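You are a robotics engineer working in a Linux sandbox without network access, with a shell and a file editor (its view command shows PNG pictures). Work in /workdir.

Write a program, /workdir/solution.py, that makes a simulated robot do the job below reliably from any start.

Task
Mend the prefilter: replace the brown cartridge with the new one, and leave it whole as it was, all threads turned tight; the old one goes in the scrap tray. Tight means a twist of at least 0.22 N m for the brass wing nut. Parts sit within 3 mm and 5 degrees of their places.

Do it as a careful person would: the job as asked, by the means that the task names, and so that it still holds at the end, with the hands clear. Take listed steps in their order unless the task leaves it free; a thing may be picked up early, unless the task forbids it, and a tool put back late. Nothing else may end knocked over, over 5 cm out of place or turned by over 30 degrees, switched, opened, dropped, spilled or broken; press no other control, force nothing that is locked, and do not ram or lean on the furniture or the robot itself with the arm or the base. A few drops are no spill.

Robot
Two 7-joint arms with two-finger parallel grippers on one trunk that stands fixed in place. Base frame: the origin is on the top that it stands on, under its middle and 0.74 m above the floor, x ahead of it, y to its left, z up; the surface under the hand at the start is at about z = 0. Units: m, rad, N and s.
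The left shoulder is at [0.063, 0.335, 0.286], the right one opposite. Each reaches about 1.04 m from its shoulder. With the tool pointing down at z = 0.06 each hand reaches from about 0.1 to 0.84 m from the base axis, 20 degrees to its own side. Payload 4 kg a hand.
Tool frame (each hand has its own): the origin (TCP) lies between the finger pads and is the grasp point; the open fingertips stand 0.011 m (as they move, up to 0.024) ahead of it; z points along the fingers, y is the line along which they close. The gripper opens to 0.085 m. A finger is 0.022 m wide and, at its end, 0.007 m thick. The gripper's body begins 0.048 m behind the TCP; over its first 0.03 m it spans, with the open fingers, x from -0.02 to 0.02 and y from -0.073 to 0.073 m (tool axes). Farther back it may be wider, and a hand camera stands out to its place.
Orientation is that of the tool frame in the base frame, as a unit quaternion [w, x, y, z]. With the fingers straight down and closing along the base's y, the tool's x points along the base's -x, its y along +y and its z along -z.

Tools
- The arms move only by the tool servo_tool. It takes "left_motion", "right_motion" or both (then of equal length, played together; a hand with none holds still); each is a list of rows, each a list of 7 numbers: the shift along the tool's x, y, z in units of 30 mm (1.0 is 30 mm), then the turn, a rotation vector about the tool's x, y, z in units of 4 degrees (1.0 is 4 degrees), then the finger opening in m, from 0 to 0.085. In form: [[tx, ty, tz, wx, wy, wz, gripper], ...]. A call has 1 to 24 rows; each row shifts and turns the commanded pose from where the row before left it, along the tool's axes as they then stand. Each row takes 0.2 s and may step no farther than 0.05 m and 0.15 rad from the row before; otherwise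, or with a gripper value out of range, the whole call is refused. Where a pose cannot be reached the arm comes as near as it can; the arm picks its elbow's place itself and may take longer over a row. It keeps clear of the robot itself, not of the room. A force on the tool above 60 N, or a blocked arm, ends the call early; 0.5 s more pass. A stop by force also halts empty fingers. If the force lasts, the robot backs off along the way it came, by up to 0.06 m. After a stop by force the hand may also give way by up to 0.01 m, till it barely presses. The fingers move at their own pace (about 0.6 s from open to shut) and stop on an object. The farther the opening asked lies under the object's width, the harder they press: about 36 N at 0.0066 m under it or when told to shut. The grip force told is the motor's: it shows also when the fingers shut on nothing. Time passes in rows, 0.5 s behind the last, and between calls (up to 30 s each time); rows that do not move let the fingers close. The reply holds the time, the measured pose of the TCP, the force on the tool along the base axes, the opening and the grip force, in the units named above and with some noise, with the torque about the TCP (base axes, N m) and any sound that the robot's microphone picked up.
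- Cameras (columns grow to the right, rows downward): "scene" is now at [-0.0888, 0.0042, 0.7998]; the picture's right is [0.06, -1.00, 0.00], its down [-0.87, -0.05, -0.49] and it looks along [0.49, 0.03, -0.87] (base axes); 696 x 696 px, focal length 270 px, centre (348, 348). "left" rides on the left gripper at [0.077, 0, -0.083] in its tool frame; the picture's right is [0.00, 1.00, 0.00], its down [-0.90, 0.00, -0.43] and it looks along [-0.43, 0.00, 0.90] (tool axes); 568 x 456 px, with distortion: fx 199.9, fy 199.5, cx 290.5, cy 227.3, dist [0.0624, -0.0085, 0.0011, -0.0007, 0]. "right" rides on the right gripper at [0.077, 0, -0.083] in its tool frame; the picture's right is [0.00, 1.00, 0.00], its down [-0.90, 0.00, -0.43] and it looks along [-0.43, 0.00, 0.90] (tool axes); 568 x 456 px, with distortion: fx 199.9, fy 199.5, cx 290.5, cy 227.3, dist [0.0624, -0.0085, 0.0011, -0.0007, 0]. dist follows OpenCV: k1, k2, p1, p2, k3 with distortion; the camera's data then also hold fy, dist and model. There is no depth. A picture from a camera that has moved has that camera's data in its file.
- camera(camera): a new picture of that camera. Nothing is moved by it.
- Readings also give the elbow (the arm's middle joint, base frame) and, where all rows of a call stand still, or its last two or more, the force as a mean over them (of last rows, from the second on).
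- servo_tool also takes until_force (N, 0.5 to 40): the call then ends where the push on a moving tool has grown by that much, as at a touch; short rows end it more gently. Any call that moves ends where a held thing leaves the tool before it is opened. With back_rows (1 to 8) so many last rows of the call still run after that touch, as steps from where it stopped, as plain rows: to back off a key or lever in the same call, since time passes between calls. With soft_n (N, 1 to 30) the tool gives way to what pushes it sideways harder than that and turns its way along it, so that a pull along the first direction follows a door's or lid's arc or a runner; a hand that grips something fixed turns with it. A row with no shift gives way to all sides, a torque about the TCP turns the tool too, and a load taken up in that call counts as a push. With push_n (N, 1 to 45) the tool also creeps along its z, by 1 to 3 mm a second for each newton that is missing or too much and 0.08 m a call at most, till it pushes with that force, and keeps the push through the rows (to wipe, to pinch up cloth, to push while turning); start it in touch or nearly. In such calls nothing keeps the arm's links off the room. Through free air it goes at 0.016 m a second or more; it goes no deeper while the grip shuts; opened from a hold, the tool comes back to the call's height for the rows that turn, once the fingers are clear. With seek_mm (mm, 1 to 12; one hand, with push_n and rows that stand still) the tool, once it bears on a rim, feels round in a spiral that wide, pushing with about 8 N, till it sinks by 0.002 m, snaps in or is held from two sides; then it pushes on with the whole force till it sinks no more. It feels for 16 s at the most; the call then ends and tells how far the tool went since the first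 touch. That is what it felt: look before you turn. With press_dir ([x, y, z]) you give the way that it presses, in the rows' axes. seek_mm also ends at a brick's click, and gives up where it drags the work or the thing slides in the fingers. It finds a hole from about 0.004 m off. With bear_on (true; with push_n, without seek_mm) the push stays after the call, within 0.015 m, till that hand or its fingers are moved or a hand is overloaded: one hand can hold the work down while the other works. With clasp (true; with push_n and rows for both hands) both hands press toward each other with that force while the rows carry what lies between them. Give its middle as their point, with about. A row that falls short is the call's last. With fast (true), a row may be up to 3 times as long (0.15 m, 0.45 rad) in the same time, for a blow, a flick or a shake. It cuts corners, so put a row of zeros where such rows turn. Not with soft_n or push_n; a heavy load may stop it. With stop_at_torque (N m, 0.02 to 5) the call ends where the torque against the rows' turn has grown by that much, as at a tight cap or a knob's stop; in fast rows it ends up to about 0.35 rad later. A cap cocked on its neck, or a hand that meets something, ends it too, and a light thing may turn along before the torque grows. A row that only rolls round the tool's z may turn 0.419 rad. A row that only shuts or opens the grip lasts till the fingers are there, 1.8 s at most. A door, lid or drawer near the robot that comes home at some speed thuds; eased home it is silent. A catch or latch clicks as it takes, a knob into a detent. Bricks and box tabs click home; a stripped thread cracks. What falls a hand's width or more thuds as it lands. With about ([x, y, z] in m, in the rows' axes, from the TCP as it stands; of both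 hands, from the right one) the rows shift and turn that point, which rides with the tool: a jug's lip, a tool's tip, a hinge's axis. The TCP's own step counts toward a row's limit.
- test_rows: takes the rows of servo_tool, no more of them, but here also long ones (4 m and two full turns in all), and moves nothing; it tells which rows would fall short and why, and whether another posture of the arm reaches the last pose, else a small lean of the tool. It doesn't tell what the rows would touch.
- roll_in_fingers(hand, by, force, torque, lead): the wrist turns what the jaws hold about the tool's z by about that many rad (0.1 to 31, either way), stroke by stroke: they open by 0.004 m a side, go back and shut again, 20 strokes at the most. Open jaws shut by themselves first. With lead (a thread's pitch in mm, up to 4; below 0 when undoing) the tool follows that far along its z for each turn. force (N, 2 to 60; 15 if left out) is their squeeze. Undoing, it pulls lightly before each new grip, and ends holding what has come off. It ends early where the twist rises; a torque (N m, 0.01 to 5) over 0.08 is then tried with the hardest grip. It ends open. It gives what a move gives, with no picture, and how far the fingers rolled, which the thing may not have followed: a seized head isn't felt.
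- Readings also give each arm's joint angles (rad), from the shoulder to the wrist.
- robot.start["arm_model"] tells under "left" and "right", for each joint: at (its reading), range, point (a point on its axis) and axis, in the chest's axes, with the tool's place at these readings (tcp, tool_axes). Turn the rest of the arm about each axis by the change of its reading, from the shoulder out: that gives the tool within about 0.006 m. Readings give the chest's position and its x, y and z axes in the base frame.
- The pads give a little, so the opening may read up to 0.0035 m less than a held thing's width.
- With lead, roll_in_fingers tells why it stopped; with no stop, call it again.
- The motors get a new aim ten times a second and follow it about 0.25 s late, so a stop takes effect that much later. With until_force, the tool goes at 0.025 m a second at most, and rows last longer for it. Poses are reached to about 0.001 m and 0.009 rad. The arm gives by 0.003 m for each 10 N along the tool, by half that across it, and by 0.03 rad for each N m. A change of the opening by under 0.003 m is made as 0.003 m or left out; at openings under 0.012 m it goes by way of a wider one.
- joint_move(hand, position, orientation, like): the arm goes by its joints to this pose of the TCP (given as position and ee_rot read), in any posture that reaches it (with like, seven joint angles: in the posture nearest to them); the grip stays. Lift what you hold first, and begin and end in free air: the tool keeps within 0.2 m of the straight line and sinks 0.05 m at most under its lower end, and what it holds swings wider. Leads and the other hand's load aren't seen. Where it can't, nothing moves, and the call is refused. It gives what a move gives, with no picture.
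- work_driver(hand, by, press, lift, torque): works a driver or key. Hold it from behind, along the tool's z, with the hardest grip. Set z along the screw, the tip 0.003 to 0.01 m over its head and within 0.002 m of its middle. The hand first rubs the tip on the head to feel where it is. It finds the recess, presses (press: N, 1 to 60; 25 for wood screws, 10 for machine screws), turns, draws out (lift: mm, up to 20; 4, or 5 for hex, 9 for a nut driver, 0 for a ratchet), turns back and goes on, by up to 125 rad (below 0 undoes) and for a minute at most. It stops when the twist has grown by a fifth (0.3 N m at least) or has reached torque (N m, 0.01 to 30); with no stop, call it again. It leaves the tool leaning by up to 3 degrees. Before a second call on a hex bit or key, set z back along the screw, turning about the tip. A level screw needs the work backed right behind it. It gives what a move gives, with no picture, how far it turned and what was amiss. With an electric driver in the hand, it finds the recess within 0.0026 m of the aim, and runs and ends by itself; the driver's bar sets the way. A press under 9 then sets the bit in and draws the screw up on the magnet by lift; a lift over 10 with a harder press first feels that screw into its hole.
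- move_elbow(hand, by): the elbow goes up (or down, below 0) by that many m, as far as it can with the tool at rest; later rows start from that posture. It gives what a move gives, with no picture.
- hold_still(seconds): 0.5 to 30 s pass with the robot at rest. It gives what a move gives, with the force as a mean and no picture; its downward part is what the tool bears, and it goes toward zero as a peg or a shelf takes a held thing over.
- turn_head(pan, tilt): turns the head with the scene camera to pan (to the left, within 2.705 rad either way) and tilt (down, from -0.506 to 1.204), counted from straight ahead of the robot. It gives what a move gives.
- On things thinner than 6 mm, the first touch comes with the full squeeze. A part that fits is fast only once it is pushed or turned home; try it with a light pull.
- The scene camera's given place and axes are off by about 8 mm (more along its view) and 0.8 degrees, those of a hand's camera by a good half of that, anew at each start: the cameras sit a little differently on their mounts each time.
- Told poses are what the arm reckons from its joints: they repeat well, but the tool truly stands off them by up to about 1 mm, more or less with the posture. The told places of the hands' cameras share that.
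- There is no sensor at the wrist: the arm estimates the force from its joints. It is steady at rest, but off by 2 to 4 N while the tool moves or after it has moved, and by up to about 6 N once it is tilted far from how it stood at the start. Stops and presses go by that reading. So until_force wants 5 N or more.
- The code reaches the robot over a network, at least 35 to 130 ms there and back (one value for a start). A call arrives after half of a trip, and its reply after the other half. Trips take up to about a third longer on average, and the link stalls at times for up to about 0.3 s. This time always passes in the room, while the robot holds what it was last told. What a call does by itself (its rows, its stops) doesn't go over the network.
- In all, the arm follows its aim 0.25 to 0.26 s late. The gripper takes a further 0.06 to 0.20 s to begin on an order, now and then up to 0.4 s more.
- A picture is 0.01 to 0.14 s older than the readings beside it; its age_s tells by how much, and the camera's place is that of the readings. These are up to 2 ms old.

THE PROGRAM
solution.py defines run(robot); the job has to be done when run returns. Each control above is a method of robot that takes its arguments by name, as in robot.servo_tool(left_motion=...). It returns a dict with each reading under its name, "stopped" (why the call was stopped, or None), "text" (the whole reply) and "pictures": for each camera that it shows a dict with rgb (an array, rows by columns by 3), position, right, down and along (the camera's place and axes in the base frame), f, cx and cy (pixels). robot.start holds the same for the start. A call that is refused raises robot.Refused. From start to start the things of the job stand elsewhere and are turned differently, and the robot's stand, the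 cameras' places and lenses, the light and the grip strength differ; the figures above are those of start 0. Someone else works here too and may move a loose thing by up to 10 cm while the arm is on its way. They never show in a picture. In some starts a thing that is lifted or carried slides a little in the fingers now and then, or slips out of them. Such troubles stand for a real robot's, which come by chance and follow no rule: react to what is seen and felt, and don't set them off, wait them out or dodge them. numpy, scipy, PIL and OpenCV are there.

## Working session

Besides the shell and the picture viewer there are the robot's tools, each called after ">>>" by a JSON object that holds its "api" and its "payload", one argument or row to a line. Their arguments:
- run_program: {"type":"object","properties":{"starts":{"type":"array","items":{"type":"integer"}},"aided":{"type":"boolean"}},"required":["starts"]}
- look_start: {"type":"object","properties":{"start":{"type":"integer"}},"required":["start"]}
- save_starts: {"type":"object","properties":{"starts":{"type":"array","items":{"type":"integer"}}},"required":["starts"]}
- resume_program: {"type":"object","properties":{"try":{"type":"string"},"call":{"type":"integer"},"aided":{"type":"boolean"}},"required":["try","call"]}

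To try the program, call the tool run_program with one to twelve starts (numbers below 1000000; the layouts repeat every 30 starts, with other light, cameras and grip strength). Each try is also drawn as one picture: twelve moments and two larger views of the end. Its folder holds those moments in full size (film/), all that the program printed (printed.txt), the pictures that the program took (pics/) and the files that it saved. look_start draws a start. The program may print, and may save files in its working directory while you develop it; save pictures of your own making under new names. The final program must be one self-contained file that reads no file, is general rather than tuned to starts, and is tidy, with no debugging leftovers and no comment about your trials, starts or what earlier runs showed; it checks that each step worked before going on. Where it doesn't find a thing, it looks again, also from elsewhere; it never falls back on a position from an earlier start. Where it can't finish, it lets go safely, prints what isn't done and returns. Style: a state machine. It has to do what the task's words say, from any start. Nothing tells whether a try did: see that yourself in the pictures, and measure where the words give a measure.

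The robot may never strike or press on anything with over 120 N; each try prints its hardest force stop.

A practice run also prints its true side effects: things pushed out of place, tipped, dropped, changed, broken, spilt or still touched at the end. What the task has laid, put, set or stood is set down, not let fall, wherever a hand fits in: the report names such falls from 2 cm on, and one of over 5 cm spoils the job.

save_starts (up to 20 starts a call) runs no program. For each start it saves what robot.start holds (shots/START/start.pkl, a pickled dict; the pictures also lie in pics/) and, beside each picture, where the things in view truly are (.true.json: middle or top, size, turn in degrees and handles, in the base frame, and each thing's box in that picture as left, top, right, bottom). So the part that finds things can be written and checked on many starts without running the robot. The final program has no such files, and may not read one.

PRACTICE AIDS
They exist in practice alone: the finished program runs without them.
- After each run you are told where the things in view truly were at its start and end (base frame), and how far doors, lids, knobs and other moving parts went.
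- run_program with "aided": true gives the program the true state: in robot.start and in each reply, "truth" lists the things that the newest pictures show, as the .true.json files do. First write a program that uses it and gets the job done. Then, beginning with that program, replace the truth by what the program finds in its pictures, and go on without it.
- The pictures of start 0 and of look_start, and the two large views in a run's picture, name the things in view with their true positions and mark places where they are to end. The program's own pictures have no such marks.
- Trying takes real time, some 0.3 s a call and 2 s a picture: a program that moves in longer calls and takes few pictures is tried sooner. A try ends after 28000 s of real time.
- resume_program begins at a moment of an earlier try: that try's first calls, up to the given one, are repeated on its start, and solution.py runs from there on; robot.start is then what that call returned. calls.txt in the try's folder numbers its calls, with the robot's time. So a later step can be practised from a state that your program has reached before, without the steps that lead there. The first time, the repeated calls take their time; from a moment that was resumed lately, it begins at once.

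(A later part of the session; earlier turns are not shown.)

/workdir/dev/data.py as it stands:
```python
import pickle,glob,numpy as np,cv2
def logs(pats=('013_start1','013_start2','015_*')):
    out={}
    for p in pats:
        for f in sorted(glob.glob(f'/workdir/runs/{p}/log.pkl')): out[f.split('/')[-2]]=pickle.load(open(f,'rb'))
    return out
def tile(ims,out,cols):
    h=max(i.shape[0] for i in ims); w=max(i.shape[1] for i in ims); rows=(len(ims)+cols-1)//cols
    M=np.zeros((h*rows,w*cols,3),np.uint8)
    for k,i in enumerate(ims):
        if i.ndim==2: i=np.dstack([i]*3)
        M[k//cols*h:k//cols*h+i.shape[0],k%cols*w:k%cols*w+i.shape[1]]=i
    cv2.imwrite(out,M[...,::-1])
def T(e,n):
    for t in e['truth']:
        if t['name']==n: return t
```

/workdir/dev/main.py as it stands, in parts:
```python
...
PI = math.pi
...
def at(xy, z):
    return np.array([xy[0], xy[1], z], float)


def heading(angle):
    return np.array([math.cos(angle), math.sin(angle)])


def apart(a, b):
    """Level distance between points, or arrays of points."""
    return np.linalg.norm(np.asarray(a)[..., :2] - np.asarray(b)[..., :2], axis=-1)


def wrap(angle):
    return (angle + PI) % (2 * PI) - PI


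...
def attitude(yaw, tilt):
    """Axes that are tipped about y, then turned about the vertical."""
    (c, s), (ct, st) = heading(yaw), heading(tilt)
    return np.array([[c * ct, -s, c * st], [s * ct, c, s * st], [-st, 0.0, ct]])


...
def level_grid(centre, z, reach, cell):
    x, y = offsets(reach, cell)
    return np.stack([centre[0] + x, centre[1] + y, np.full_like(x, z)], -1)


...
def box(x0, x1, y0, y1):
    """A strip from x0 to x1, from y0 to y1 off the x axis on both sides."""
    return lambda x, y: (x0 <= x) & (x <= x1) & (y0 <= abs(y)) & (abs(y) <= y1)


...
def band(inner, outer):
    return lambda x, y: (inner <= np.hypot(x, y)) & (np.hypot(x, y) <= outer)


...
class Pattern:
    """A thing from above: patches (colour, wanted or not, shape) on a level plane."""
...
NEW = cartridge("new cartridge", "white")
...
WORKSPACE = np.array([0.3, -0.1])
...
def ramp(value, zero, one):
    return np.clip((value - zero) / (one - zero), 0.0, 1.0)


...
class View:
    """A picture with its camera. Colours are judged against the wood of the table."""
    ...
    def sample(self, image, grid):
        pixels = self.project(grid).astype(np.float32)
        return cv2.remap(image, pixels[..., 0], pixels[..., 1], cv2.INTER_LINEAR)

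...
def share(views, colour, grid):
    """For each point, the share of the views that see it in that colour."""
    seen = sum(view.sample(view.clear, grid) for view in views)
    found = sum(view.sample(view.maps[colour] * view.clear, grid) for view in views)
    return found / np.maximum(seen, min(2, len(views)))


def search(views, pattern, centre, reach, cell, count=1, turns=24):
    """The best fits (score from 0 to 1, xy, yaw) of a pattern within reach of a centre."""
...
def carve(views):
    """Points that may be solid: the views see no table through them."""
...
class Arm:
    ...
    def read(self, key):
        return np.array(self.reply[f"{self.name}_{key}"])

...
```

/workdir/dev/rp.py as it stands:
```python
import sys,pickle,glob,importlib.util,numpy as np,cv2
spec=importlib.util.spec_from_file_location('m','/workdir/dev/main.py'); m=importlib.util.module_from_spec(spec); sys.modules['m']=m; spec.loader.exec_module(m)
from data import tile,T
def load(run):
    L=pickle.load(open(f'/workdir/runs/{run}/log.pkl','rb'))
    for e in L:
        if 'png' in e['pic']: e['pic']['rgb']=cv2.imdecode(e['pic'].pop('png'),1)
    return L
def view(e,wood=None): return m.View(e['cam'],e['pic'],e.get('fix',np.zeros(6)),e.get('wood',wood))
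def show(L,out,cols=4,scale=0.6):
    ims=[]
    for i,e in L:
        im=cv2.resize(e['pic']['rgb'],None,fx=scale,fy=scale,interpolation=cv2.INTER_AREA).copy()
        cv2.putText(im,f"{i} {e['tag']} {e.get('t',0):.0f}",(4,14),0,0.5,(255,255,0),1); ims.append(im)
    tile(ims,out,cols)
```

View /workdir/dev/m1.png

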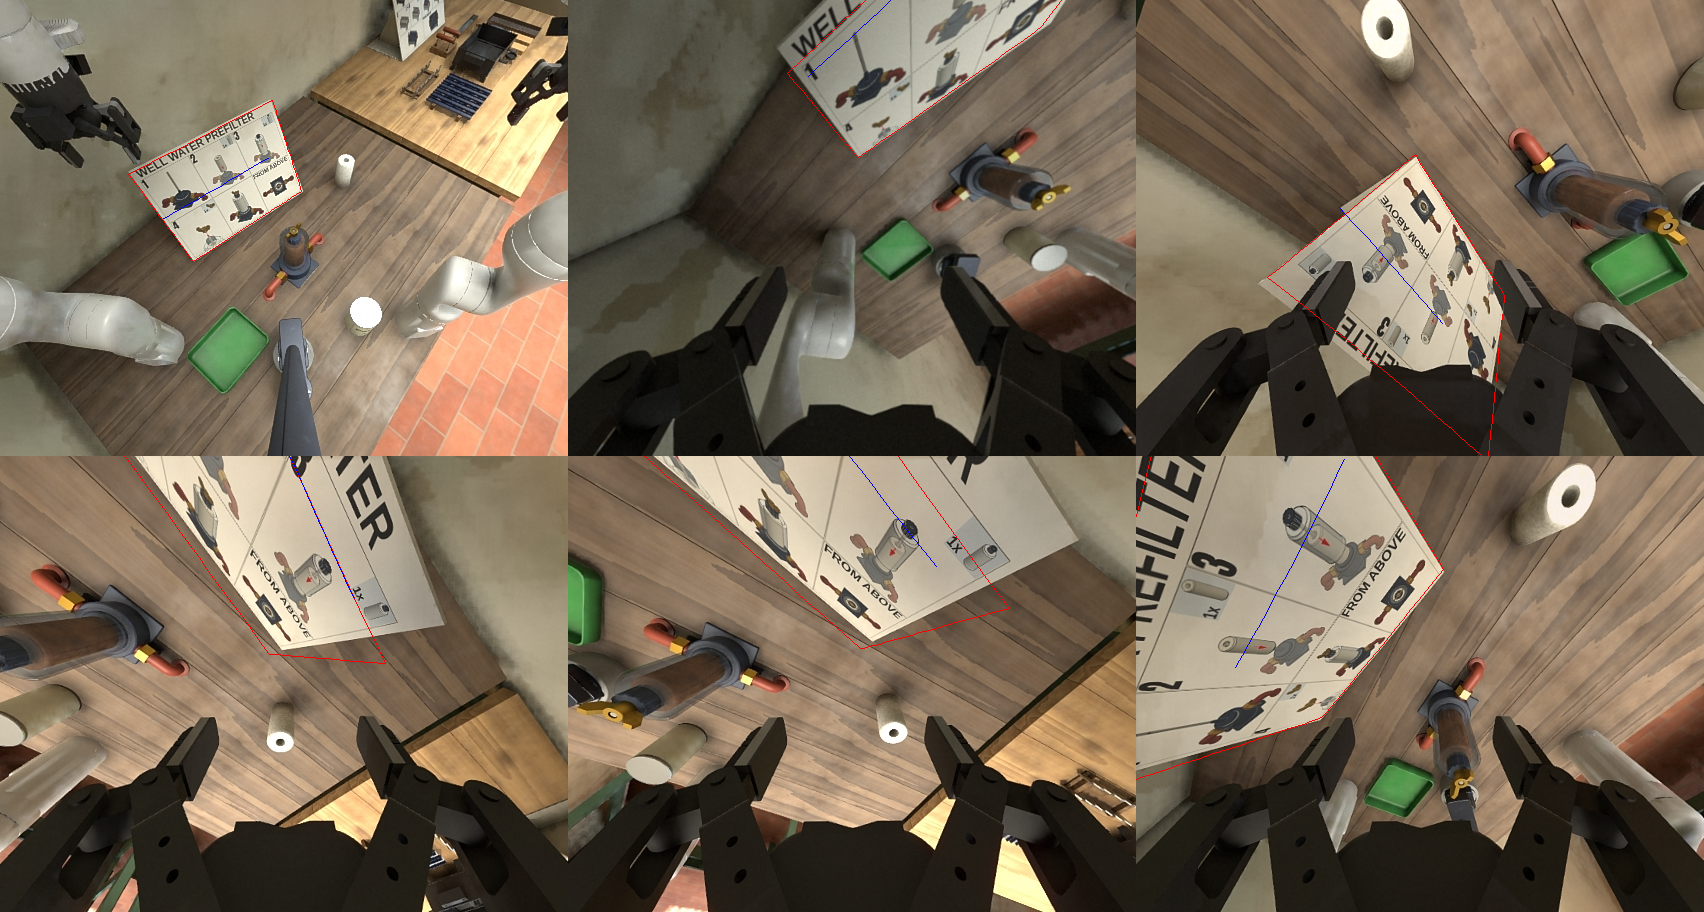

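```bash
cd /workdir/dev; cat > t4.py <<'EOF'
from rp import *
import math,os,time
from main import Pattern,box,boxes
runs=sorted(r for r in os.listdir('/workdir/runs') if r[:3] in('013','015','016','017'))
def strip(x0,x1,y0,y1): return lambda x,y:(x0<=x)&(x<=x1)&(y0<=y)&(y<=y1)
P=m.Pattern(0.0,0.26,2*m.PI,(("wood",True,box(-0.035,-0.005,0,0.21)),("white",True,box(0.005,0.04,0,0.205)),("white",False,box(0.0,0.04,0.215,0.25))))
for r in runs:
    L=load(r); 
    S=[e for e in L if e['tag'] in('survey','calib')]
    t=[T(e,'leaflet') for e in L if e['truth'] and T(e,'leaflet')][0]
    wood={}; V=[]
    for e in S:
        v=m.View(e['cam'],e['pic'],np.zeros(6),wood.get(e['cam'])); wood.setdefault(e['cam'],v.wood); V.append(v)
    t0=time.time()
    f=m.search(V,P,m.WORKSPACE,0.5,0.01,count=3)
    s,xy,yaw=m.search(V,P,f[0][1],0.02,0.004,turns=90)[0]
    a=math.radians(t['yaw'])+m.PI/2; front=np.array(t['centre'][:2])-0.0965*m.heading(a)
    print(r,t['size'],[(round(float(s),2),np.round(x,2).tolist()) for s,x,y in f],round(float(s),2),np.round((xy-front)@m.attitude(a,0)[:2,:2]*1e3),round(math.degrees(m.wrap(yaw-a))),round(time.time()-t0,1))
EOF
python t4.py
```

```text
013_start1 [0.42, 0.193, 0.265] [(0.66, [0.41, 0.09]), (0.54, [0.44, 0.04]), (0.5, [0.38, 0.14])] 0.7 [-4. -3.] -1 1.3
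013_start2 [0.42, 0.193, 0.265] [(0.49, [0.5, -0.13]), (0.46, [0.52, -0.22]), (0.44, [0.48, -0.08])] 0.51 [-3.  5.] -3 1.4
013_start4 [0.42, 0.193, 0.265] [(0.55, [0.37, 0.03]), (0.53, [0.35, -0.03]), (0.5, [0.39, 0.08])] 0.56 [-4. 84.] -7 1.3
015_start3 [0.42, 0.193, 0.265] [(0.56, [0.52, -0.11]), (0.53, [0.51, -0.16]), (0.5, [0.54, -0.05])] 0.59 [-6. -8.] 2 1.3
015_start4 [0.42, 0.193, 0.265] [(0.55, [0.35, -0.04]), (0.54, [0.37, 0.04]), (0.49, [0.39, 0.09])] 0.58 [-7.  2.] 3 1.3
015_start5 [0.42, 0.193, 0.265] [(0.56, [0.55, 0.12]), (0.45, [0.55, 0.17]), (0.45, [0.56, 0.06])] 0.57 [-1. -0.] 1 1.3
015_start6 [0.42, 0.193, 0.265] [(0.61, [0.41, 0.03]), (0.52, [0.36, 0.07]), (0.49, [0.5, -0.04])] 0.62 [-9. -3.] -2 1.3
015_start7 [0.42, 0.193, 0.265] [(0.55, [0.39, -0.16]), (0.53, [0.43, -0.06]), (0.5, [0.45, -0.01])] 0.55 [-4. -2.] 1 1.3
015_start8 [0.42, 0.193, 0.265] [(0.53, [0.55, 0.1]), (0.51, [0.49, -0.02]), (0.47, [0.57, 0.15])] 0.53 [  2. 114.] -9 1.4
016_start10 [0.42, 0.193, 0.265] [(0.58, [0.51, 0.02]), (0.52, [0.55, 0.12]), (0.52, [0.53, 0.07])] 0.64 [-5.  5.] 1 1.4
016_start11 [0.42, 0.193, 0.265] [(0.61, [0.3, 0.19]), (0.52, [0.34, 0.15]), (0.48, [0.38, 0.12])] 0.65 [-0. -2.] 1 1.4
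016_start12 [0.42, 0.193, 0.265] [(0.59, [0.54, -0.12]), (0.49, [0.53, -0.17]), (0.49, [0.55, -0.07])] 0.61 [-5. -2.] 1 1.4
016_start13 [0.42, 0.193, 0.265] [(0.62, [0.51, -0.13]), (0.58, [0.52, -0.05]), (0.57, [0.5, -0.18])] 0.66 [-2. -2.] 1 1.4
016_start14 [0.42, 0.193, 0.265] [(0.58, [0.28, 0.18]), (0.46, [0.32, 0.12]), (0.42, [0.35, 0.07])] 0.6 [-4. -1.] 3 1.4
016_start15 [0.42, 0.193, 0.265] [(0.71, [0.57, -0.08]), (0.6, [0.58, -0.02]), (0.59, [0.56, -0.13])] 0.72 [-6. -0.] 0 1.4
016_start16 [0.42, 0.193, 0.265] [(0.7, [0.42, -0.14]), (0.61, [0.41, -0.09]), (0.56, [0.43, -0.21])] 0.72 [-3.  4.] -1 1.4
016_start17 [0.42, 0.193, 0.265] [(0.59, [0.36, 0.18]), (0.52, [0.42, 0.13]), (0.47, [0.31, 0.22])] 0.64 [-5.  2.] -1 1.3
016_start18 [0.42, 0.193, 0.265] [(0.62, [0.56, -0.24]), (0.57, [0.55, -0.19]), (0.54, [0.57, -0.29])] 0.64 [-5.  0.] -4 1.4
016_start19 [0.42, 0.193, 0.265] [(0.69, [0.52, -0.05]), (0.56, [0.5, 0.02]), (0.55, [0.53, -0.1])] 0.68 [-5. -3.] -1 1.4
016_start20 [0.42, 0.193, 0.265] [(0.56, [0.43, 0.06]), (0.53, [0.51, -0.01]), (0.48, [0.47, 0.02])] 0.57 [-3.  9.] -4 1.4
016_start9 [0.42, 0.193, 0.265] [(0.59, [0.41, -0.26]), (0.54, [0.41, -0.2]), (0.53, [0.43, -0.33])] 0.64 [-2. -1.] -1 1.4
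017_start0 [0.42, 0.193, 0.265] [(0.62, [0.61, 0.03]), (0.51, [0.61, 0.09]), (0.5, [0.61, -0.03])] 0.65 [-2. -1.] 3 1.4
017_start1 [0.42, 0.193, 0.265] [(0.67, [0.41, 0.09]), (0.54, [0.44, 0.04]), (0.54, [0.38, 0.14])] 0.71 [-4. -3.] -1 1.3
```

```bash
cd /workdir/dev; cat > ed.py <<'EOF'
import sys
class Ed:
    def __init__(s,p='/workdir/dev/main.py'): s.p=p; s.t=open(p).read()
    def r(s,a,b):
        assert s.t.count(a)==1,(s.t.count(a),a); s.t=s.t.replace(a,b)
    def between(s,a,b,new):
        assert s.t.count(a)==1,(s.t.count(a),a); i=s.t.index(a); j=s.t.index(b,i+len(a)); s.t=s.t[:i]+new+s.t[j:]
    def save(s): open(s.p,'w').write(s.t)
EOF
cp main.py main_v1.py
cat > x.py <<'EOF'
from ed import *
e=Ed()
e.between('def box(x0, x1, y0, y1):','def band(','''def strip(x0, x1, y0, y1):
    return lambda x, y: (x0 <= x) & (x <= x1) & (y0 <= y) & (y <= y1)


def box(x0, x1, y0, y1):
    """A strip together with its mirror image across the x axis."""
    return lambda x, y: strip(x0, x1, y0, y1)(x, abs(y))


def boxes(x0, x1, y0, y1):
    """A strip together with its mirror images across both axes."""
    return lambda x, y: strip(x0, x1, y0, y1)(abs(x), abs(y))


''')
e.r('''NUT_AFAR = ''','''LEAFLET_FOOT = Pattern(0.0, 0.26, 2 * PI, (
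    ("wood", True, box(-0.035, -0.005, 0, 0.21)),
    ("white", True, box(0.005, 0.04, 0, 0.205)),
    ("white", False, strip(0, 0.04, 0.215, 0.25)),
    ("white", False, strip(0, 0.04, -0.25, -0.215))))
NUT_AFAR = ''')
e.r("DOME_STANDING = Pattern(0.147, 0.04,","DOME_STANDING = Pattern(0.147, 0.05,")
e.r('''        (colour, False, boxes(0, 0.053, 0.029, 0.04)),
        (colour, False, boxes(0.06, 0.07, 0, 0.022))))''','''        (colour, False, strip(-0.053, 0.053, 0.029, 0.04)),
        (colour, False, strip(-0.053, 0.053, -0.04, -0.029)),
        (colour, False, box(0.06, 0.07, 0, 0.022)),
        (colour, False, box(-0.07, -0.06, 0, 0.022))))''')
e.r('''class View:
''','''class Leaflet:
    """The leaning card with the instructions. Its drawings look much like the parts."""
    HALF_WIDTH, LENGTH, LEAN = 0.21, 0.324, math.radians(35)

    def __init__(self, xy, yaw):
        self.foot, self.axes = at(xy, 0.0), attitude(yaw, self.LEAN)  # x into the card, z up along it

    def covers(self, local, margin):
        return (abs(local[..., 1]) < self.HALF_WIDTH + margin) & (local[..., 2] < self.LENGTH + margin)

    def hides(self, eye, points):
        """Whether the card stands between the eye and each point."""
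        eye, points = ((p - self.foot) @ self.axes + [0.004, 0, 0] for p in (eye, points))
        crossing = eye + (points - eye) * (eye[0] / (eye[0] - points[..., :1] + 1e-9))
        return (eye[0] * points[..., 0] < 0) & self.covers(crossing, 0.015)

    def outline(self, points):
        """The given points without those that float over the card, and points on the card."""
        local = (points - self.foot) @ self.axes
        floating = self.covers(local, 0.03) & (local[:, 0] < 0) & ((points - self.foot)[:, :2] @ self.axes[:2, 0] > -0.02)
        card = [[0, y, z] for y in np.linspace(-1, 1, 43) * self.HALF_WIDTH for z in np.linspace(0, self.LENGTH, 33)]
        return np.concatenate([points[~floating], self.foot + card @ self.axes.T])


class View:
''')
e.r('''def __init__(self, camera, picture, correction, wood):
''','''def __init__(self, camera, picture, correction, wood, leaflet):
        self.leaflet = leaflet
''')
e.r('''    def slope(self, point):''','''    def sees(self, grid):
        seen = self.sample(self.clear, grid)
        return seen * ~self.leaflet.hides(self.place, grid) if self.leaflet else seen

    def slope(self, point):''')
e.between('def share(views','def search(','''def shares(views, colours, grid):
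    """For each colour and point, the share of the views that see the point in that colour."""
    seen = [view.sees(grid) for view in views]
    count = np.maximum(sum(seen), min(2, len(views)))
    return {colour: sum(view.sample(view.maps[colour], grid) * sees for view, sees in zip(views, seen)) / count
            for colour in colours}


''')
e.r("maps = {colour: share(views, colour, grid) for colour, _, _ in pattern.patches}","maps = shares(views, {colour for colour, _, _ in pattern.patches}, grid)")
e.r('''picture, self.corrections[camera], self.wood[camera])''','''picture, self.corrections[camera], self.wood[camera], self.leaflet)''')
e.r('''        self.tray = None
''','''        self.tray = None
        self.leaflet = None
''')
e.r('''                    self.pipes = yaw
                    self.clutter = carve(self.views)
''','''                    self.pipes = yaw
                    self.locate_leaflet()
                    self.map_table()
''')
e.r('''                self.poses[part] = pose
                self.clutter = carve(self.views)
''','''                self.poses[part] = pose
                self.map_table()
''')
e.r('''            self.clutter = carve(self.views)
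            fits''','''            self.map_table()
            fits''')
e.r('''    def locate_tray(self''','''    def map_table(self):
        self.clutter = carve(self.views)
        if self.leaflet:
            self.clutter = self.leaflet.outline(self.clutter)

    def locate_leaflet(self):
        score, xy, yaw = search(self.views, LEAFLET_FOOT, WORKSPACE, 0.5, 0.007, turns=72)[0]
        if score > 0.25:
            self.leaflet = Leaflet(xy, yaw)
            for view in self.views:
                view.leaflet = self.leaflet

    def locate_tray(self''')
e.save()
EOF
python x.py
sed -i "s/e.get('wood',wood))/e.get('wood',wood),None)/" rp.py
cat > t4.py <<'EOF'
from rp import *
import math,os,time
runs=sorted(r for r in os.listdir('/workdir/runs') if r[:3] in('013','015','016','017'))
for r in runs:
    L=load(r); 
    S=[e for e in L if e['tag'] in('survey','calib')]
    t=[T(e,'leaflet') for e in L if e['truth'] and T(e,'leaflet')][0]
    wood={}; V=[]
    for e in S:
        v=m.View(e['cam'],e['pic'],np.zeros(6),wood.get(e['cam']),None); wood.setdefault(e['cam'],v.wood); V.append(v)
    t0=time.time()
    s,xy,yaw=m.search(V,m.LEAFLET_FOOT,m.WORKSPACE,0.5,0.007,turns=72)[0]
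    a=math.radians(t['yaw'])+m.PI/2; front=np.array(t['centre'][:2])-0.0965*m.heading(a)
    lf=m.Leaflet(xy,yaw)
    for v in V: v.leaflet=lf
    c=[T(e,'cartridge') for e in L if e['truth'] and T(e,'cartridge')][0]['centre']
    print(r[4:],round(float(s),2),np.round((xy-front)@m.attitude(a,0)[:2,:2]*1e3),round(math.degrees(m.wrap(yaw-a))),round(time.time()-t0,1),end=' ')
    for tl,p in m.NEW.looks: print([(round(float(s),2),'T' if m.apart(x,c)<0.02 else np.round(x,2).tolist()) for s,x,y in m.search(V,p,m.WORKSPACE,0.6,0.004,count=2,turns=12)],end='')
    print()
EOF
python t4.py
```

```text
start1 0.6 [-9. -1.] 0 1.3 [(0.45, 'T'), (0.26, [0.57, -0.03])][(0.37, [0.04, 0.32]), (0.36, [0.58, -0.22])]
start2 0.48 [-7. 32.] -8 1.3 [(0.52, 'T'), (0.38, [0.55, -0.27])][(0.37, [0.48, 0.02]), (0.29, [0.45, 0.07])]
start4 0.53 [-4. 87.] -8 1.3 [(0.28, [0.02, -0.19]), (0.27, [0.05, -0.3])][(0.62, [0.31, -0.39]), (0.42, [0.4, 0.11])]
start3 0.51 [-10. -40.] 7 1.3 [(0.39, 'T'), (0.28, [0.59, -0.1])][(0.42, [0.5, -0.27]), (0.31, [0.61, 0.07])]
start4 0.55 [ -8. 100.] -8 1.3 [(0.5, 'T'), (0.26, [0.39, -0.1])][(0.38, [0.31, -0.4]), (0.35, [0.32, -0.22])]
start5 0.51 [1. 1.] 0 1.3 [(0.46, 'T'), (0.27, [0.51, 0.25])][(0.32, [0.57, 0.0]), (0.32, [0.54, 0.18])]
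start6 0.56 [-10.  28.] -9 1.4 [(0.34, 'T'), (0.31, [0.06, -0.39])][(0.4, [0.28, 0.14]), (0.36, [0.36, 0.08])]
start7 0.54 [-4. 74.] -8 1.3 [(0.44, 'T'), (0.26, [0.53, 0.04])][(0.48, [0.46, 0.01]), (0.33, [0.28, -0.32])]
start8 0.52 [  2. 113.] -9 1.3 [(0.39, 'T'), (0.28, [0.51, -0.13])][(0.46, [0.46, -0.16]), (0.43, [0.57, 0.16])]
start10 0.54 [-5. 69.] -8 1.3 [(0.31, [0.65, 0.2]), (0.27, [0.53, -0.08])][(0.42, [0.58, 0.2]), (0.33, [0.48, -0.13])]
start11 0.57 [-8. -6.] 4 1.3 [(0.64, 'T'), (0.27, [0.48, 0.08])][(0.41, [0.4, 0.08]), (0.29, [0.4, -0.18])]
start12 0.51 [-10. -11.] 4 1.3 [(0.35, 'T'), (0.27, [0.63, 0.05])][(0.33, [0.05, -0.08]), (0.26, [0.53, -0.28])]
start13 0.58 [-4. 49.] -8 1.3 [(0.71, 'T'), (0.35, [0.53, -0.31])][(0.45, [0.54, 0.05]), (0.36, [0.53, -0.33])]
start14 0.5 [-10.  -2.] 3 1.2 [(0.43, 'T'), (0.28, [0.06, -0.38])][(0.32, [0.42, -0.12]), (0.3, [0.36, 0.04])]
start15 0.61 [-11.   0.] 0 1.2 [(0.35, 'T'), (0.27, [0.65, -0.05])][(0.32, [0.55, -0.24]), (0.29, [0.59, 0.07])]
start16 0.61 [-10.  14.] -4 1.2 [(0.71, 'T'), (0.29, [0.5, -0.31])][(0.38, [0.4, 0.01]), (0.31, [0.04, 0.3])]
start17 0.55 [-9. 16.] -4 1.2 [(0.31, 'T'), (0.28, [0.07, -0.38])][(0.3, [0.24, 0.29]), (0.27, [0.42, -0.14])]
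start18 0.58 [-8. 22.] -9 1.2 [(0.4, 'T'), (0.29, [0.6, -0.38])][(0.45, [0.54, -0.07]), (0.32, [0.48, -0.26])]
start19 0.59 [-9. -7.] 0 1.3 [(0.25, [0.58, 0.01]), (0.25, [0.6, -0.06])][(0.3, [0.06, -0.08]), (0.3, [0.4, -0.28])]
start20 0.52 [-4. 32.] -8 1.3 [(0.52, 'T'), (0.31, [0.56, -0.04])][(0.41, [0.31, 0.18]), (0.31, [0.38, 0.11])]
start9 0.59 [-10.  26.] -6 1.4 [(0.41, 'T'), (0.3, [0.49, -0.35])][(0.43, [0.39, -0.11]), (0.31, [0.27, -0.49])]
start0 0.63 [-8. -4.] 4 1.3 [(0.53, 'T'), (0.27, [0.69, -0.01])][(0.33, [0.62, -0.14]), (0.29, [0.23, -0.24])]
start1 0.62 [-9. -1.] 0 1.3 [(0.36, 'T'), (0.27, [0.45, 0.12])][(0.31, [0.49, -0.03]), (0.29, [0.46, 0.01])]
```

```bash
cd /workdir/dev; cat > sv.py <<'EOF'
from rp import *
import math,os,time
def surveys(pre=('013','015','016','017')):
    for r in sorted(r for r in os.listdir('/workdir/runs') if r[:3] in pre):
        L=load(r); S=[e for e in L if e['tag'] in('survey','calib')]
        tr={}
        for e in L[::-1]:
            for t in e['truth'] or []: tr[t['name']]=t
        wood={}; V=[]
        for e in S:
            v=m.View(e['cam'],e['pic'],np.zeros(6),wood.get(e['cam']),None); wood.setdefault(e['cam'],v.wood); V.append(v)
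        yield r,V,tr,L
EOF
cat > t4.py <<'EOF'
from sv import *
box,strip=m.box,m.strip
Ps=[m.Pattern(0.0,0.25,2*m.PI,(("wood",True,box(-0.02,-0.003,0,0.21)),("wood",False,box(0.003,0.02,0,0.205)),("white",True,box(0.0,0.05,0,0.205)),("wood",True,strip(0,0.03,0.215,0.24)),("wood",True,strip(0,0.03,-0.24,-0.215)))),
m.Pattern(0.0,0.25,2*m.PI,(("white",False,box(-0.02,-0.003,0,0.21)),("wood",True,box(-0.03,-0.003,0,0.21)),("wood",False,box(0.003,0.02,0,0.205)),("white",True,box(0.003,0.02,0,0.205)),("white",False,boxes(0,0.03,0.215,0.24)) if 0 else ("white",False,box(0,0.03,0.215,0.24))))]
ims=[]
for r,V,tr,L in surveys():
    t=tr['leaflet'];a=math.radians(t['yaw'])+m.PI/2; front=np.array(t['centre'][:2])-0.0965*m.heading(a)
    print(r[4:],end=' ')
    for P in Ps:
        s,xy,yaw=m.search(V,P,m.WORKSPACE,0.5,0.007,turns=72)[0]
        print(round(float(s),2),np.round((xy-front)@m.attitude(a,0)[:2,:2]*1e3),round(math.degrees(m.wrap(yaw-a))),end=' | ')
    print()
    g=m.level_grid(front,0,0.3,0.003); S=m.shares(V,['wood','white'],g); ims.append((np.dstack([S['wood'],S['white'],S['white']])*255).astype(np.uint8)[::-1,::-1])
tile(ims,'m1.png',6)
EOF
python t4.py
```

```text
start1 0.5 [-3. -5.] 0 | 0.68 [1. 1.] 0 | 
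start2 0.3 [0. 2.] -3 | 0.41 [0. 2.] 0 | 
start4 0.3 [-1. -6.] 5 | 0.42 [2. 9.] 0 | 
start3 0.3 [-3. -3.] 0 | 0.4 [2. 6.] 0 | 
start4 0.34 [-3.  0.] 3 | 0.47 [-3.  0.] 0 | 
start5 0.36 [1. 1.] 0 | 0.46 [1. 1.] 0 | 
start6 0.34 [-9.  2.] -4 | 0.56 [-5. -3.] -2 | 
start7 0.32 [ 0. 61.] -6 | 0.46 [ 1. -5.] 2 | 
start8 0.27 [ -2. -15.] 6 | 0.41 [-0.  0.] 1 | 
start10 0.42 [-5.  2.] 2 | 0.59 [-0. 11.] -1 | 
start11 0.4 [ 2. -5.] 2 | 0.64 [1. 5.] 2 | 
start12 0.37 [-4. -3.] 2 | 0.46 [-4. -3.] 2 | 
start13 0.37 [1. 7.] -1 | 0.59 [2. 0.] -1 | 
start14 0.38 [-1.  1.] 3 | 0.57 [3. 7.] 0 | 
start15 0.42 [-4.  1.] 0 | 0.56 [3. 2.] 0 | 
start16 0.46 [ 2. -2.] 1 | 0.67 [3. 5.] -2 | 
start17 0.41 [0. 5.] -2 | 0.49 [0. 5.] -2 | 
start18 0.38 [-3. 13.] -6 | 0.57 [ 0. -3.] -1 | 
start19 0.43 [-2. -9.] 0 | 0.59 [-0. -2.] 0 | 
start20 0.28 [ 1. 27.] -5 | 0.47 [-1. -3.] 0 | 
start9 0.37 [0. 2.] -1 | 0.55 [2. 9.] -1 | 
start0 0.38 [-0.  3.] 2 | 0.45 [7. 3.] 2 | 
start1 0.51 [-3. -5.] 0 | 0.7 [1. 1.] 0 | 
```

View /workdir/dev/m1.png

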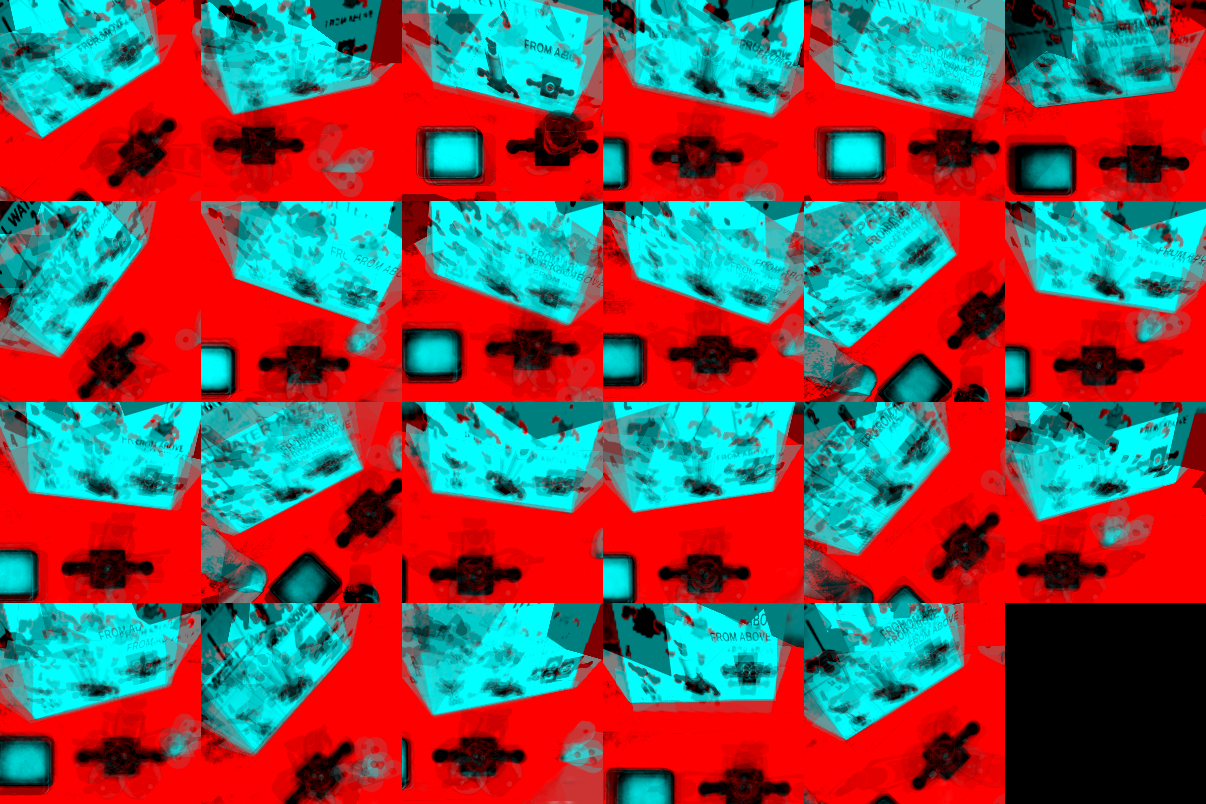

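```bash
cd /workdir/dev; cat > x.py <<'EOF'
from ed import *
e=Ed()
e.between('LEAFLET_FOOT = ','NUT_AFAR','''LEAFLET_FOOT = Pattern(0.0, 0.25, 2 * PI, (
    ("wood", True, box(-0.03, -0.003, 0, 0.21)),
    ("white", False, box(-0.02, -0.003, 0, 0.21)),
    ("wood", False, box(0.003, 0.02, 0, 0.205)),
    ("white", True, box(0.003, 0.02, 0, 0.205)),
    ("white", False, box(0, 0.03, 0.215, 0.24))))
''')
e.r('''ramp(cool, 0.02, 0.1) * ramp(cool, 0.48, 0.38),''','''ramp(cool, 0.02, 0.1) * ramp(cool, 0.48, 0.38) * ramp(gold, 0.3, 0.2),''')
e.r("score *= found if wanted else 1 - found","score *= found if wanted else (1 - found) ** 2")
e.save()
EOF
python x.py
cat > t4.py <<'EOF'
from sv import *
for r,V,tr,L in surveys():
    t=tr['leaflet'];a=math.radians(t['yaw'])+m.PI/2; front=np.array(t['centre'][:2])-0.0965*m.heading(a)
    st=m.search(V[:3],m.TRAY,m.WORKSPACE,0.6,0.005)[0]; sf=m.search(V[:3],m.FILTER,m.WORKSPACE,0.35,0.004,count=2)
    s,xy,yaw=m.search(V,m.LEAFLET_FOOT,m.WORKSPACE,0.5,0.007,turns=72)[0]
    lf=m.Leaflet(xy,yaw)
    for v in V: v.leaflet=lf
    c=tr['cartridge']['centre']
    print(r[9:],f"tray {st[0]:.2f} filt {sf[0][0]:.2f} {sf[1][0]:.2f} {m.apart(sf[0][1],tr['brass wing nut']['centre'])*1e3:.0f} leaf {s:.2f}",np.round((xy-front)@m.attitude(a,0)[:2,:2]*1e3),round(math.degrees(m.wrap(yaw-a))),end=' ')
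    for tl,p in m.NEW.looks: print([(round(float(s),2),'T' if m.apart(x,c)<0.02 else np.round(x,2).tolist()) for s,x,y in m.search(V,p,m.WORKSPACE,0.6,0.004,count=2,turns=12)],end='')
    print()
EOF
python t4.py
```

```text
1 tray 0.56 filt 0.48 0.00 5 leaf 0.53 [1. 1.] 0 [(0.21, [0.03, -0.31]), (0.21, 'T')][(0.29, [0.5, -0.03]), (0.28, [0.32, 0.25])]
2 tray 0.96 filt 0.16 0.00 11 leaf 0.26 [-1. -5.] 0 [(0.3, 'T'), (0.21, [0.54, -0.3])][(0.28, [0.48, -0.07]), (0.23, [0.5, -0.12])]
4 tray 0.98 filt 0.28 0.00 7 leaf 0.26 [4. 2.] 3 [(0.21, [0.02, -0.19]), (0.19, [0.07, -0.29])][(0.52, [0.31, -0.39]), (0.27, [0.38, 0.1])]
3 tray 0.99 filt 0.25 0.00 8 leaf 0.23 [-3. -3.] 0 [(0.19, [0.56, -0.32]), (0.17, [0.26, -0.28])][(0.27, [0.48, -0.29]), (0.24, [0.56, 0.04])]
4 tray 0.91 filt 0.24 0.01 7 leaf 0.30 [-3.  0.] 3 [(0.26, 'T'), (0.2, [0.7, -0.29])][(0.26, [0.3, -0.23]), (0.24, [0.33, -0.16])]
5 tray 0.97 filt 0.21 0.01 13 leaf 0.35 [1. 1.] 0 [(0.23, 'T'), (0.18, [0.63, 0.1])][(0.28, [0.54, 0.18]), (0.26, [0.57, -0.04])]
6 tray 0.49 filt 0.50 0.00 7 leaf 0.38 [-5. -3.] -2 [(0.25, [0.37, -0.68]), (0.22, [0.04, -0.36])][(0.31, [0.36, 0.08]), (0.31, [0.29, 0.13])]
7 tray 0.99 filt 0.53 0.00 3 leaf 0.26 [ 1. -5.] 2 [(0.2, 'T'), (0.18, [0.42, -0.36])][(0.35, [0.42, -0.1]), (0.3, [0.45, 0.0])]
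8 tray 0.99 filt 0.23 0.01 8 leaf 0.24 [-0.  0.] 1 [(0.17, [0.07, -0.09]), (0.17, 'T')][(0.31, [0.45, -0.16]), (0.27, [0.56, 0.14])]
10 tray 0.98 filt 0.18 0.01 13 leaf 0.42 [-0. 11.] -1 [(0.17, [0.09, 0.29]), (0.17, [0.58, -0.23])][(0.34, [0.48, -0.1]), (0.29, [0.58, -0.19])]
11 tray 0.54 filt 0.53 0.00 1 leaf 0.49 [1. 5.] 2 [(0.41, 'T'), (0.19, [0.04, -0.36])][(0.32, [0.41, 0.08]), (0.29, [0.26, 0.25])]
12 tray 0.99 filt 0.26 0.00 9 leaf 0.28 [-4. -3.] 2 [(0.19, [0.6, -0.32]), (0.17, [0.62, 0.08])][(0.28, [0.56, 0.03]), (0.22, [0.56, -0.05])]
13 tray 0.97 filt 0.26 0.00 3 leaf 0.39 [2. 0.] -1 [(0.52, 'T'), (0.18, [0.56, -0.32])][(0.32, [0.5, -0.28]), (0.32, [0.53, 0.02])]
14 tray 0.54 filt 0.45 0.00 4 leaf 0.39 [3. 7.] 0 [(0.21, 'T'), (0.19, [0.06, -0.38])][(0.32, [0.49, 0.06]), (0.29, [0.36, 0.04])]
15 tray 1.00 filt 0.22 0.00 8 leaf 0.37 [-3. -6.] 0 [(0.17, [0.65, -0.11]), (0.17, [0.62, -0.29])][(0.3, [0.56, -0.24]), (0.3, [0.6, 0.08])]
16 tray 0.90 filt 0.49 0.00 3 leaf 0.49 [ 2. -2.] 1 [(0.51, 'T'), (0.17, [0.54, -0.32])][(0.31, [0.45, -0.3]), (0.29, [0.4, 0.01])]
17 tray 0.51 filt 0.43 0.00 9 leaf 0.34 [0. 5.] -2 [(0.23, [0.04, -0.36]), (0.19, [0.49, 0.05])][(0.26, [0.31, 0.23]), (0.25, [0.22, 0.32])]
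18 tray 1.00 filt 0.26 0.00 6 leaf 0.38 [-2. -9.] -1 [(0.21, [0.6, -0.38]), (0.17, 'T')][(0.32, [0.52, -0.06]), (0.3, [0.62, -0.4])]
19 tray 1.00 filt 0.19 0.00 4 leaf 0.41 [-2. -9.] 0 [(0.18, [0.65, -0.22]), (0.16, [0.1, 0.29])][(0.28, [0.48, 0.11]), (0.27, [0.57, -0.21])]
20 tray 0.50 filt 0.44 0.00 9 leaf 0.30 [-1. -3.] 0 [(0.29, 'T'), (0.21, [0.64, -0.02])][(0.28, [0.38, 0.11]), (0.27, [0.52, -0.01])]
9 tray 0.99 filt 0.50 0.00 4 leaf 0.36 [0. 2.] -1 [(0.17, 'T'), (0.17, [0.49, -0.22])][(0.31, [0.4, -0.1]), (0.27, [0.41, -0.21])]
0 tray 0.92 filt 0.07 0.01 24 leaf 0.27 [7. 3.] 2 [(0.32, 'T'), (0.16, [0.68, 0.11])][(0.21, [0.6, 0.22]), (0.19, [0.61, -0.18])]
1 tray 0.74 filt 0.47 0.00 5 leaf 0.57 [1. 1.] 0 [(0.2, [0.02, -0.28]), (0.19, [0.57, -0.06])][(0.28, [0.5, -0.03]), (0.27, [0.38, 0.14])]
```

```bash
cd /workdir/dev; cat > x.py <<'EOF'
from ed import *
e=Ed()
e.r("score *= found if wanted else (1 - found) ** 2","score *= found if wanted else 1 - found")
e.between('    def hides(self, eye','    def outline','''    def in_line(self, eye, points):
        """Whether the line of sight through each point meets the card."""
        eye, points = ((p - self.foot) @ self.axes for p in (eye, points))
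        along = eye[0] / (eye[0] - points[..., 0] + 1e-9)
        crossing = eye + (points - eye) * along[..., None]
        return (along > 0) & (crossing[..., 2] > -0.012) & self.covers(crossing, 0.02)

''')
e.r("self.leaflet.hides(","self.leaflet.in_line(")
e.save()
EOF
python x.py; python t4.py; python - <<'EOF'
from rp import *
L=load('017_start0'); show(list(enumerate(L))[:3],'m1.png',3,1.0)
EOF
```

```text
1 tray 0.57 filt 0.49 0.00 5 leaf 0.68 [1. 1.] 0 [(0.45, 'T'), (0.25, [0.03, -0.31])][(0.37, [0.04, 0.32]), (0.36, [0.58, -0.22])]
2 tray 0.96 filt 0.18 0.00 9 leaf 0.41 [0. 2.] 0 [(0.52, 'T'), (0.24, [0.1, -0.01])][(0.26, [0.04, 0.04]), (0.24, [0.05, 0.33])]
4 tray 0.99 filt 0.30 0.01 11 leaf 0.42 [2. 9.] 0 [(0.28, [0.02, -0.19]), (0.27, [0.05, -0.3])][(0.62, [0.31, -0.39]), (0.4, [-0.08, -0.2])]
3 tray 0.99 filt 0.25 0.00 8 leaf 0.40 [2. 6.] 0 [(0.39, 'T'), (0.23, [0.03, -0.31])][(0.28, [0.23, -0.28]), (0.25, [0.04, 0.33])]
4 tray 0.91 filt 0.26 0.01 7 leaf 0.47 [-3.  0.] 0 [(0.5, 'T'), (0.23, [-0.03, -0.22])][(0.38, [0.31, -0.4]), (0.26, [-0.21, -0.09])]
5 tray 0.97 filt 0.21 0.01 13 leaf 0.46 [1. 1.] 0 [(0.46, 'T'), (0.23, [0.04, -0.33])][(0.31, [0.03, 0.04]), (0.26, [0.04, -0.32])]
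6 tray 0.50 filt 0.50 0.00 7 leaf 0.56 [-5. -3.] -2 [(0.34, 'T'), (0.31, [0.06, -0.39])][(0.26, [-0.15, -0.19]), (0.25, [0.02, -0.37])]
7 tray 0.99 filt 0.53 0.00 3 leaf 0.46 [ 1. -5.] 2 [(0.61, 'T'), (0.26, [0.02, -0.15])][(0.4, [0.29, -0.32]), (0.25, [0.05, 0.3])]
8 tray 0.99 filt 0.23 0.01 8 leaf 0.41 [-0.  0.] 1 [(0.39, 'T'), (0.25, [0.07, -0.09])][(0.27, [0.07, 0.3]), (0.26, [0.0, -0.04])]
10 tray 0.98 filt 0.19 0.01 12 leaf 0.59 [-0. 11.] -1 [(0.26, 'T'), (0.23, [0.09, 0.3])][(0.29, [0.38, -0.25]), (0.29, [0.57, -0.21])]
11 tray 0.54 filt 0.54 0.00 1 leaf 0.64 [1. 5.] 2 [(0.64, 'T'), (0.25, [0.09, 0.3])][(0.29, [0.4, -0.18]), (0.28, [0.05, 0.31])]
12 tray 0.99 filt 0.27 0.00 9 leaf 0.46 [-4. -3.] 2 [(0.5, 'T'), (0.23, [0.09, -0.11])][(0.39, [0.47, -0.25]), (0.33, [0.05, -0.08])]
13 tray 0.97 filt 0.26 0.00 3 leaf 0.59 [2. 0.] -1 [(0.71, 'T'), (0.21, [0.1, -0.16])][(0.3, [-0.02, -0.12]), (0.28, [0.12, -0.15])]
14 tray 0.54 filt 0.47 0.01 4 leaf 0.57 [3. 7.] 0 [(0.43, 'T'), (0.28, [0.06, -0.38])][(0.32, [0.42, -0.12]), (0.28, [0.5, 0.06])]
15 tray 1.00 filt 0.23 0.00 8 leaf 0.56 [3. 2.] 0 [(0.35, 'T'), (0.21, [0.09, 0.3])][(0.27, [0.43, -0.4]), (0.25, [0.05, 0.31])]
16 tray 0.90 filt 0.49 0.00 3 leaf 0.67 [3. 5.] -2 [(0.71, 'T'), (0.22, [0.12, -0.6])][(0.31, [0.04, 0.3]), (0.27, [0.03, -0.21])]
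17 tray 0.51 filt 0.44 0.00 9 leaf 0.49 [0. 5.] -2 [(0.31, 'T'), (0.28, [0.07, -0.38])][(0.27, [0.42, -0.14]), (0.23, [-0.04, -0.19])]
18 tray 1.00 filt 0.26 0.00 4 leaf 0.57 [ 0. -3.] -1 [(0.41, 'T'), (0.23, [0.16, -0.08])][(0.32, [0.48, -0.26]), (0.27, [0.05, -0.08])]
19 tray 1.00 filt 0.20 0.00 4 leaf 0.59 [-0. -2.] 0 [(0.23, [0.36, -0.24]), (0.22, [0.02, -0.39])][(0.3, [0.06, -0.08]), (0.3, [0.4, -0.28])]
20 tray 0.50 filt 0.45 0.00 9 leaf 0.47 [-1. -3.] 0 [(0.52, 'T'), (0.28, [0.06, -0.38])][(0.25, [-0.15, -0.16]), (0.24, [0.25, -0.15])]
9 tray 0.99 filt 0.50 0.00 4 leaf 0.55 [2. 9.] -1 [(0.41, 'T'), (0.25, [0.06, -0.2])][(0.31, [0.27, -0.49]), (0.27, [0.06, 0.3])]
0 tray 0.93 filt 0.08 0.01 24 leaf 0.45 [7. 3.] 2 [(0.53, 'T'), (0.22, [0.05, -0.28])][(0.29, [0.23, -0.24]), (0.26, [0.05, 0.3])]
1 tray 0.74 filt 0.49 0.00 5 leaf 0.70 [1. 1.] 0 [(0.36, 'T'), (0.24, [0.11, -0.38])][(0.26, [0.57, -0.25]), (0.26, [0.6, -0.28])]
```

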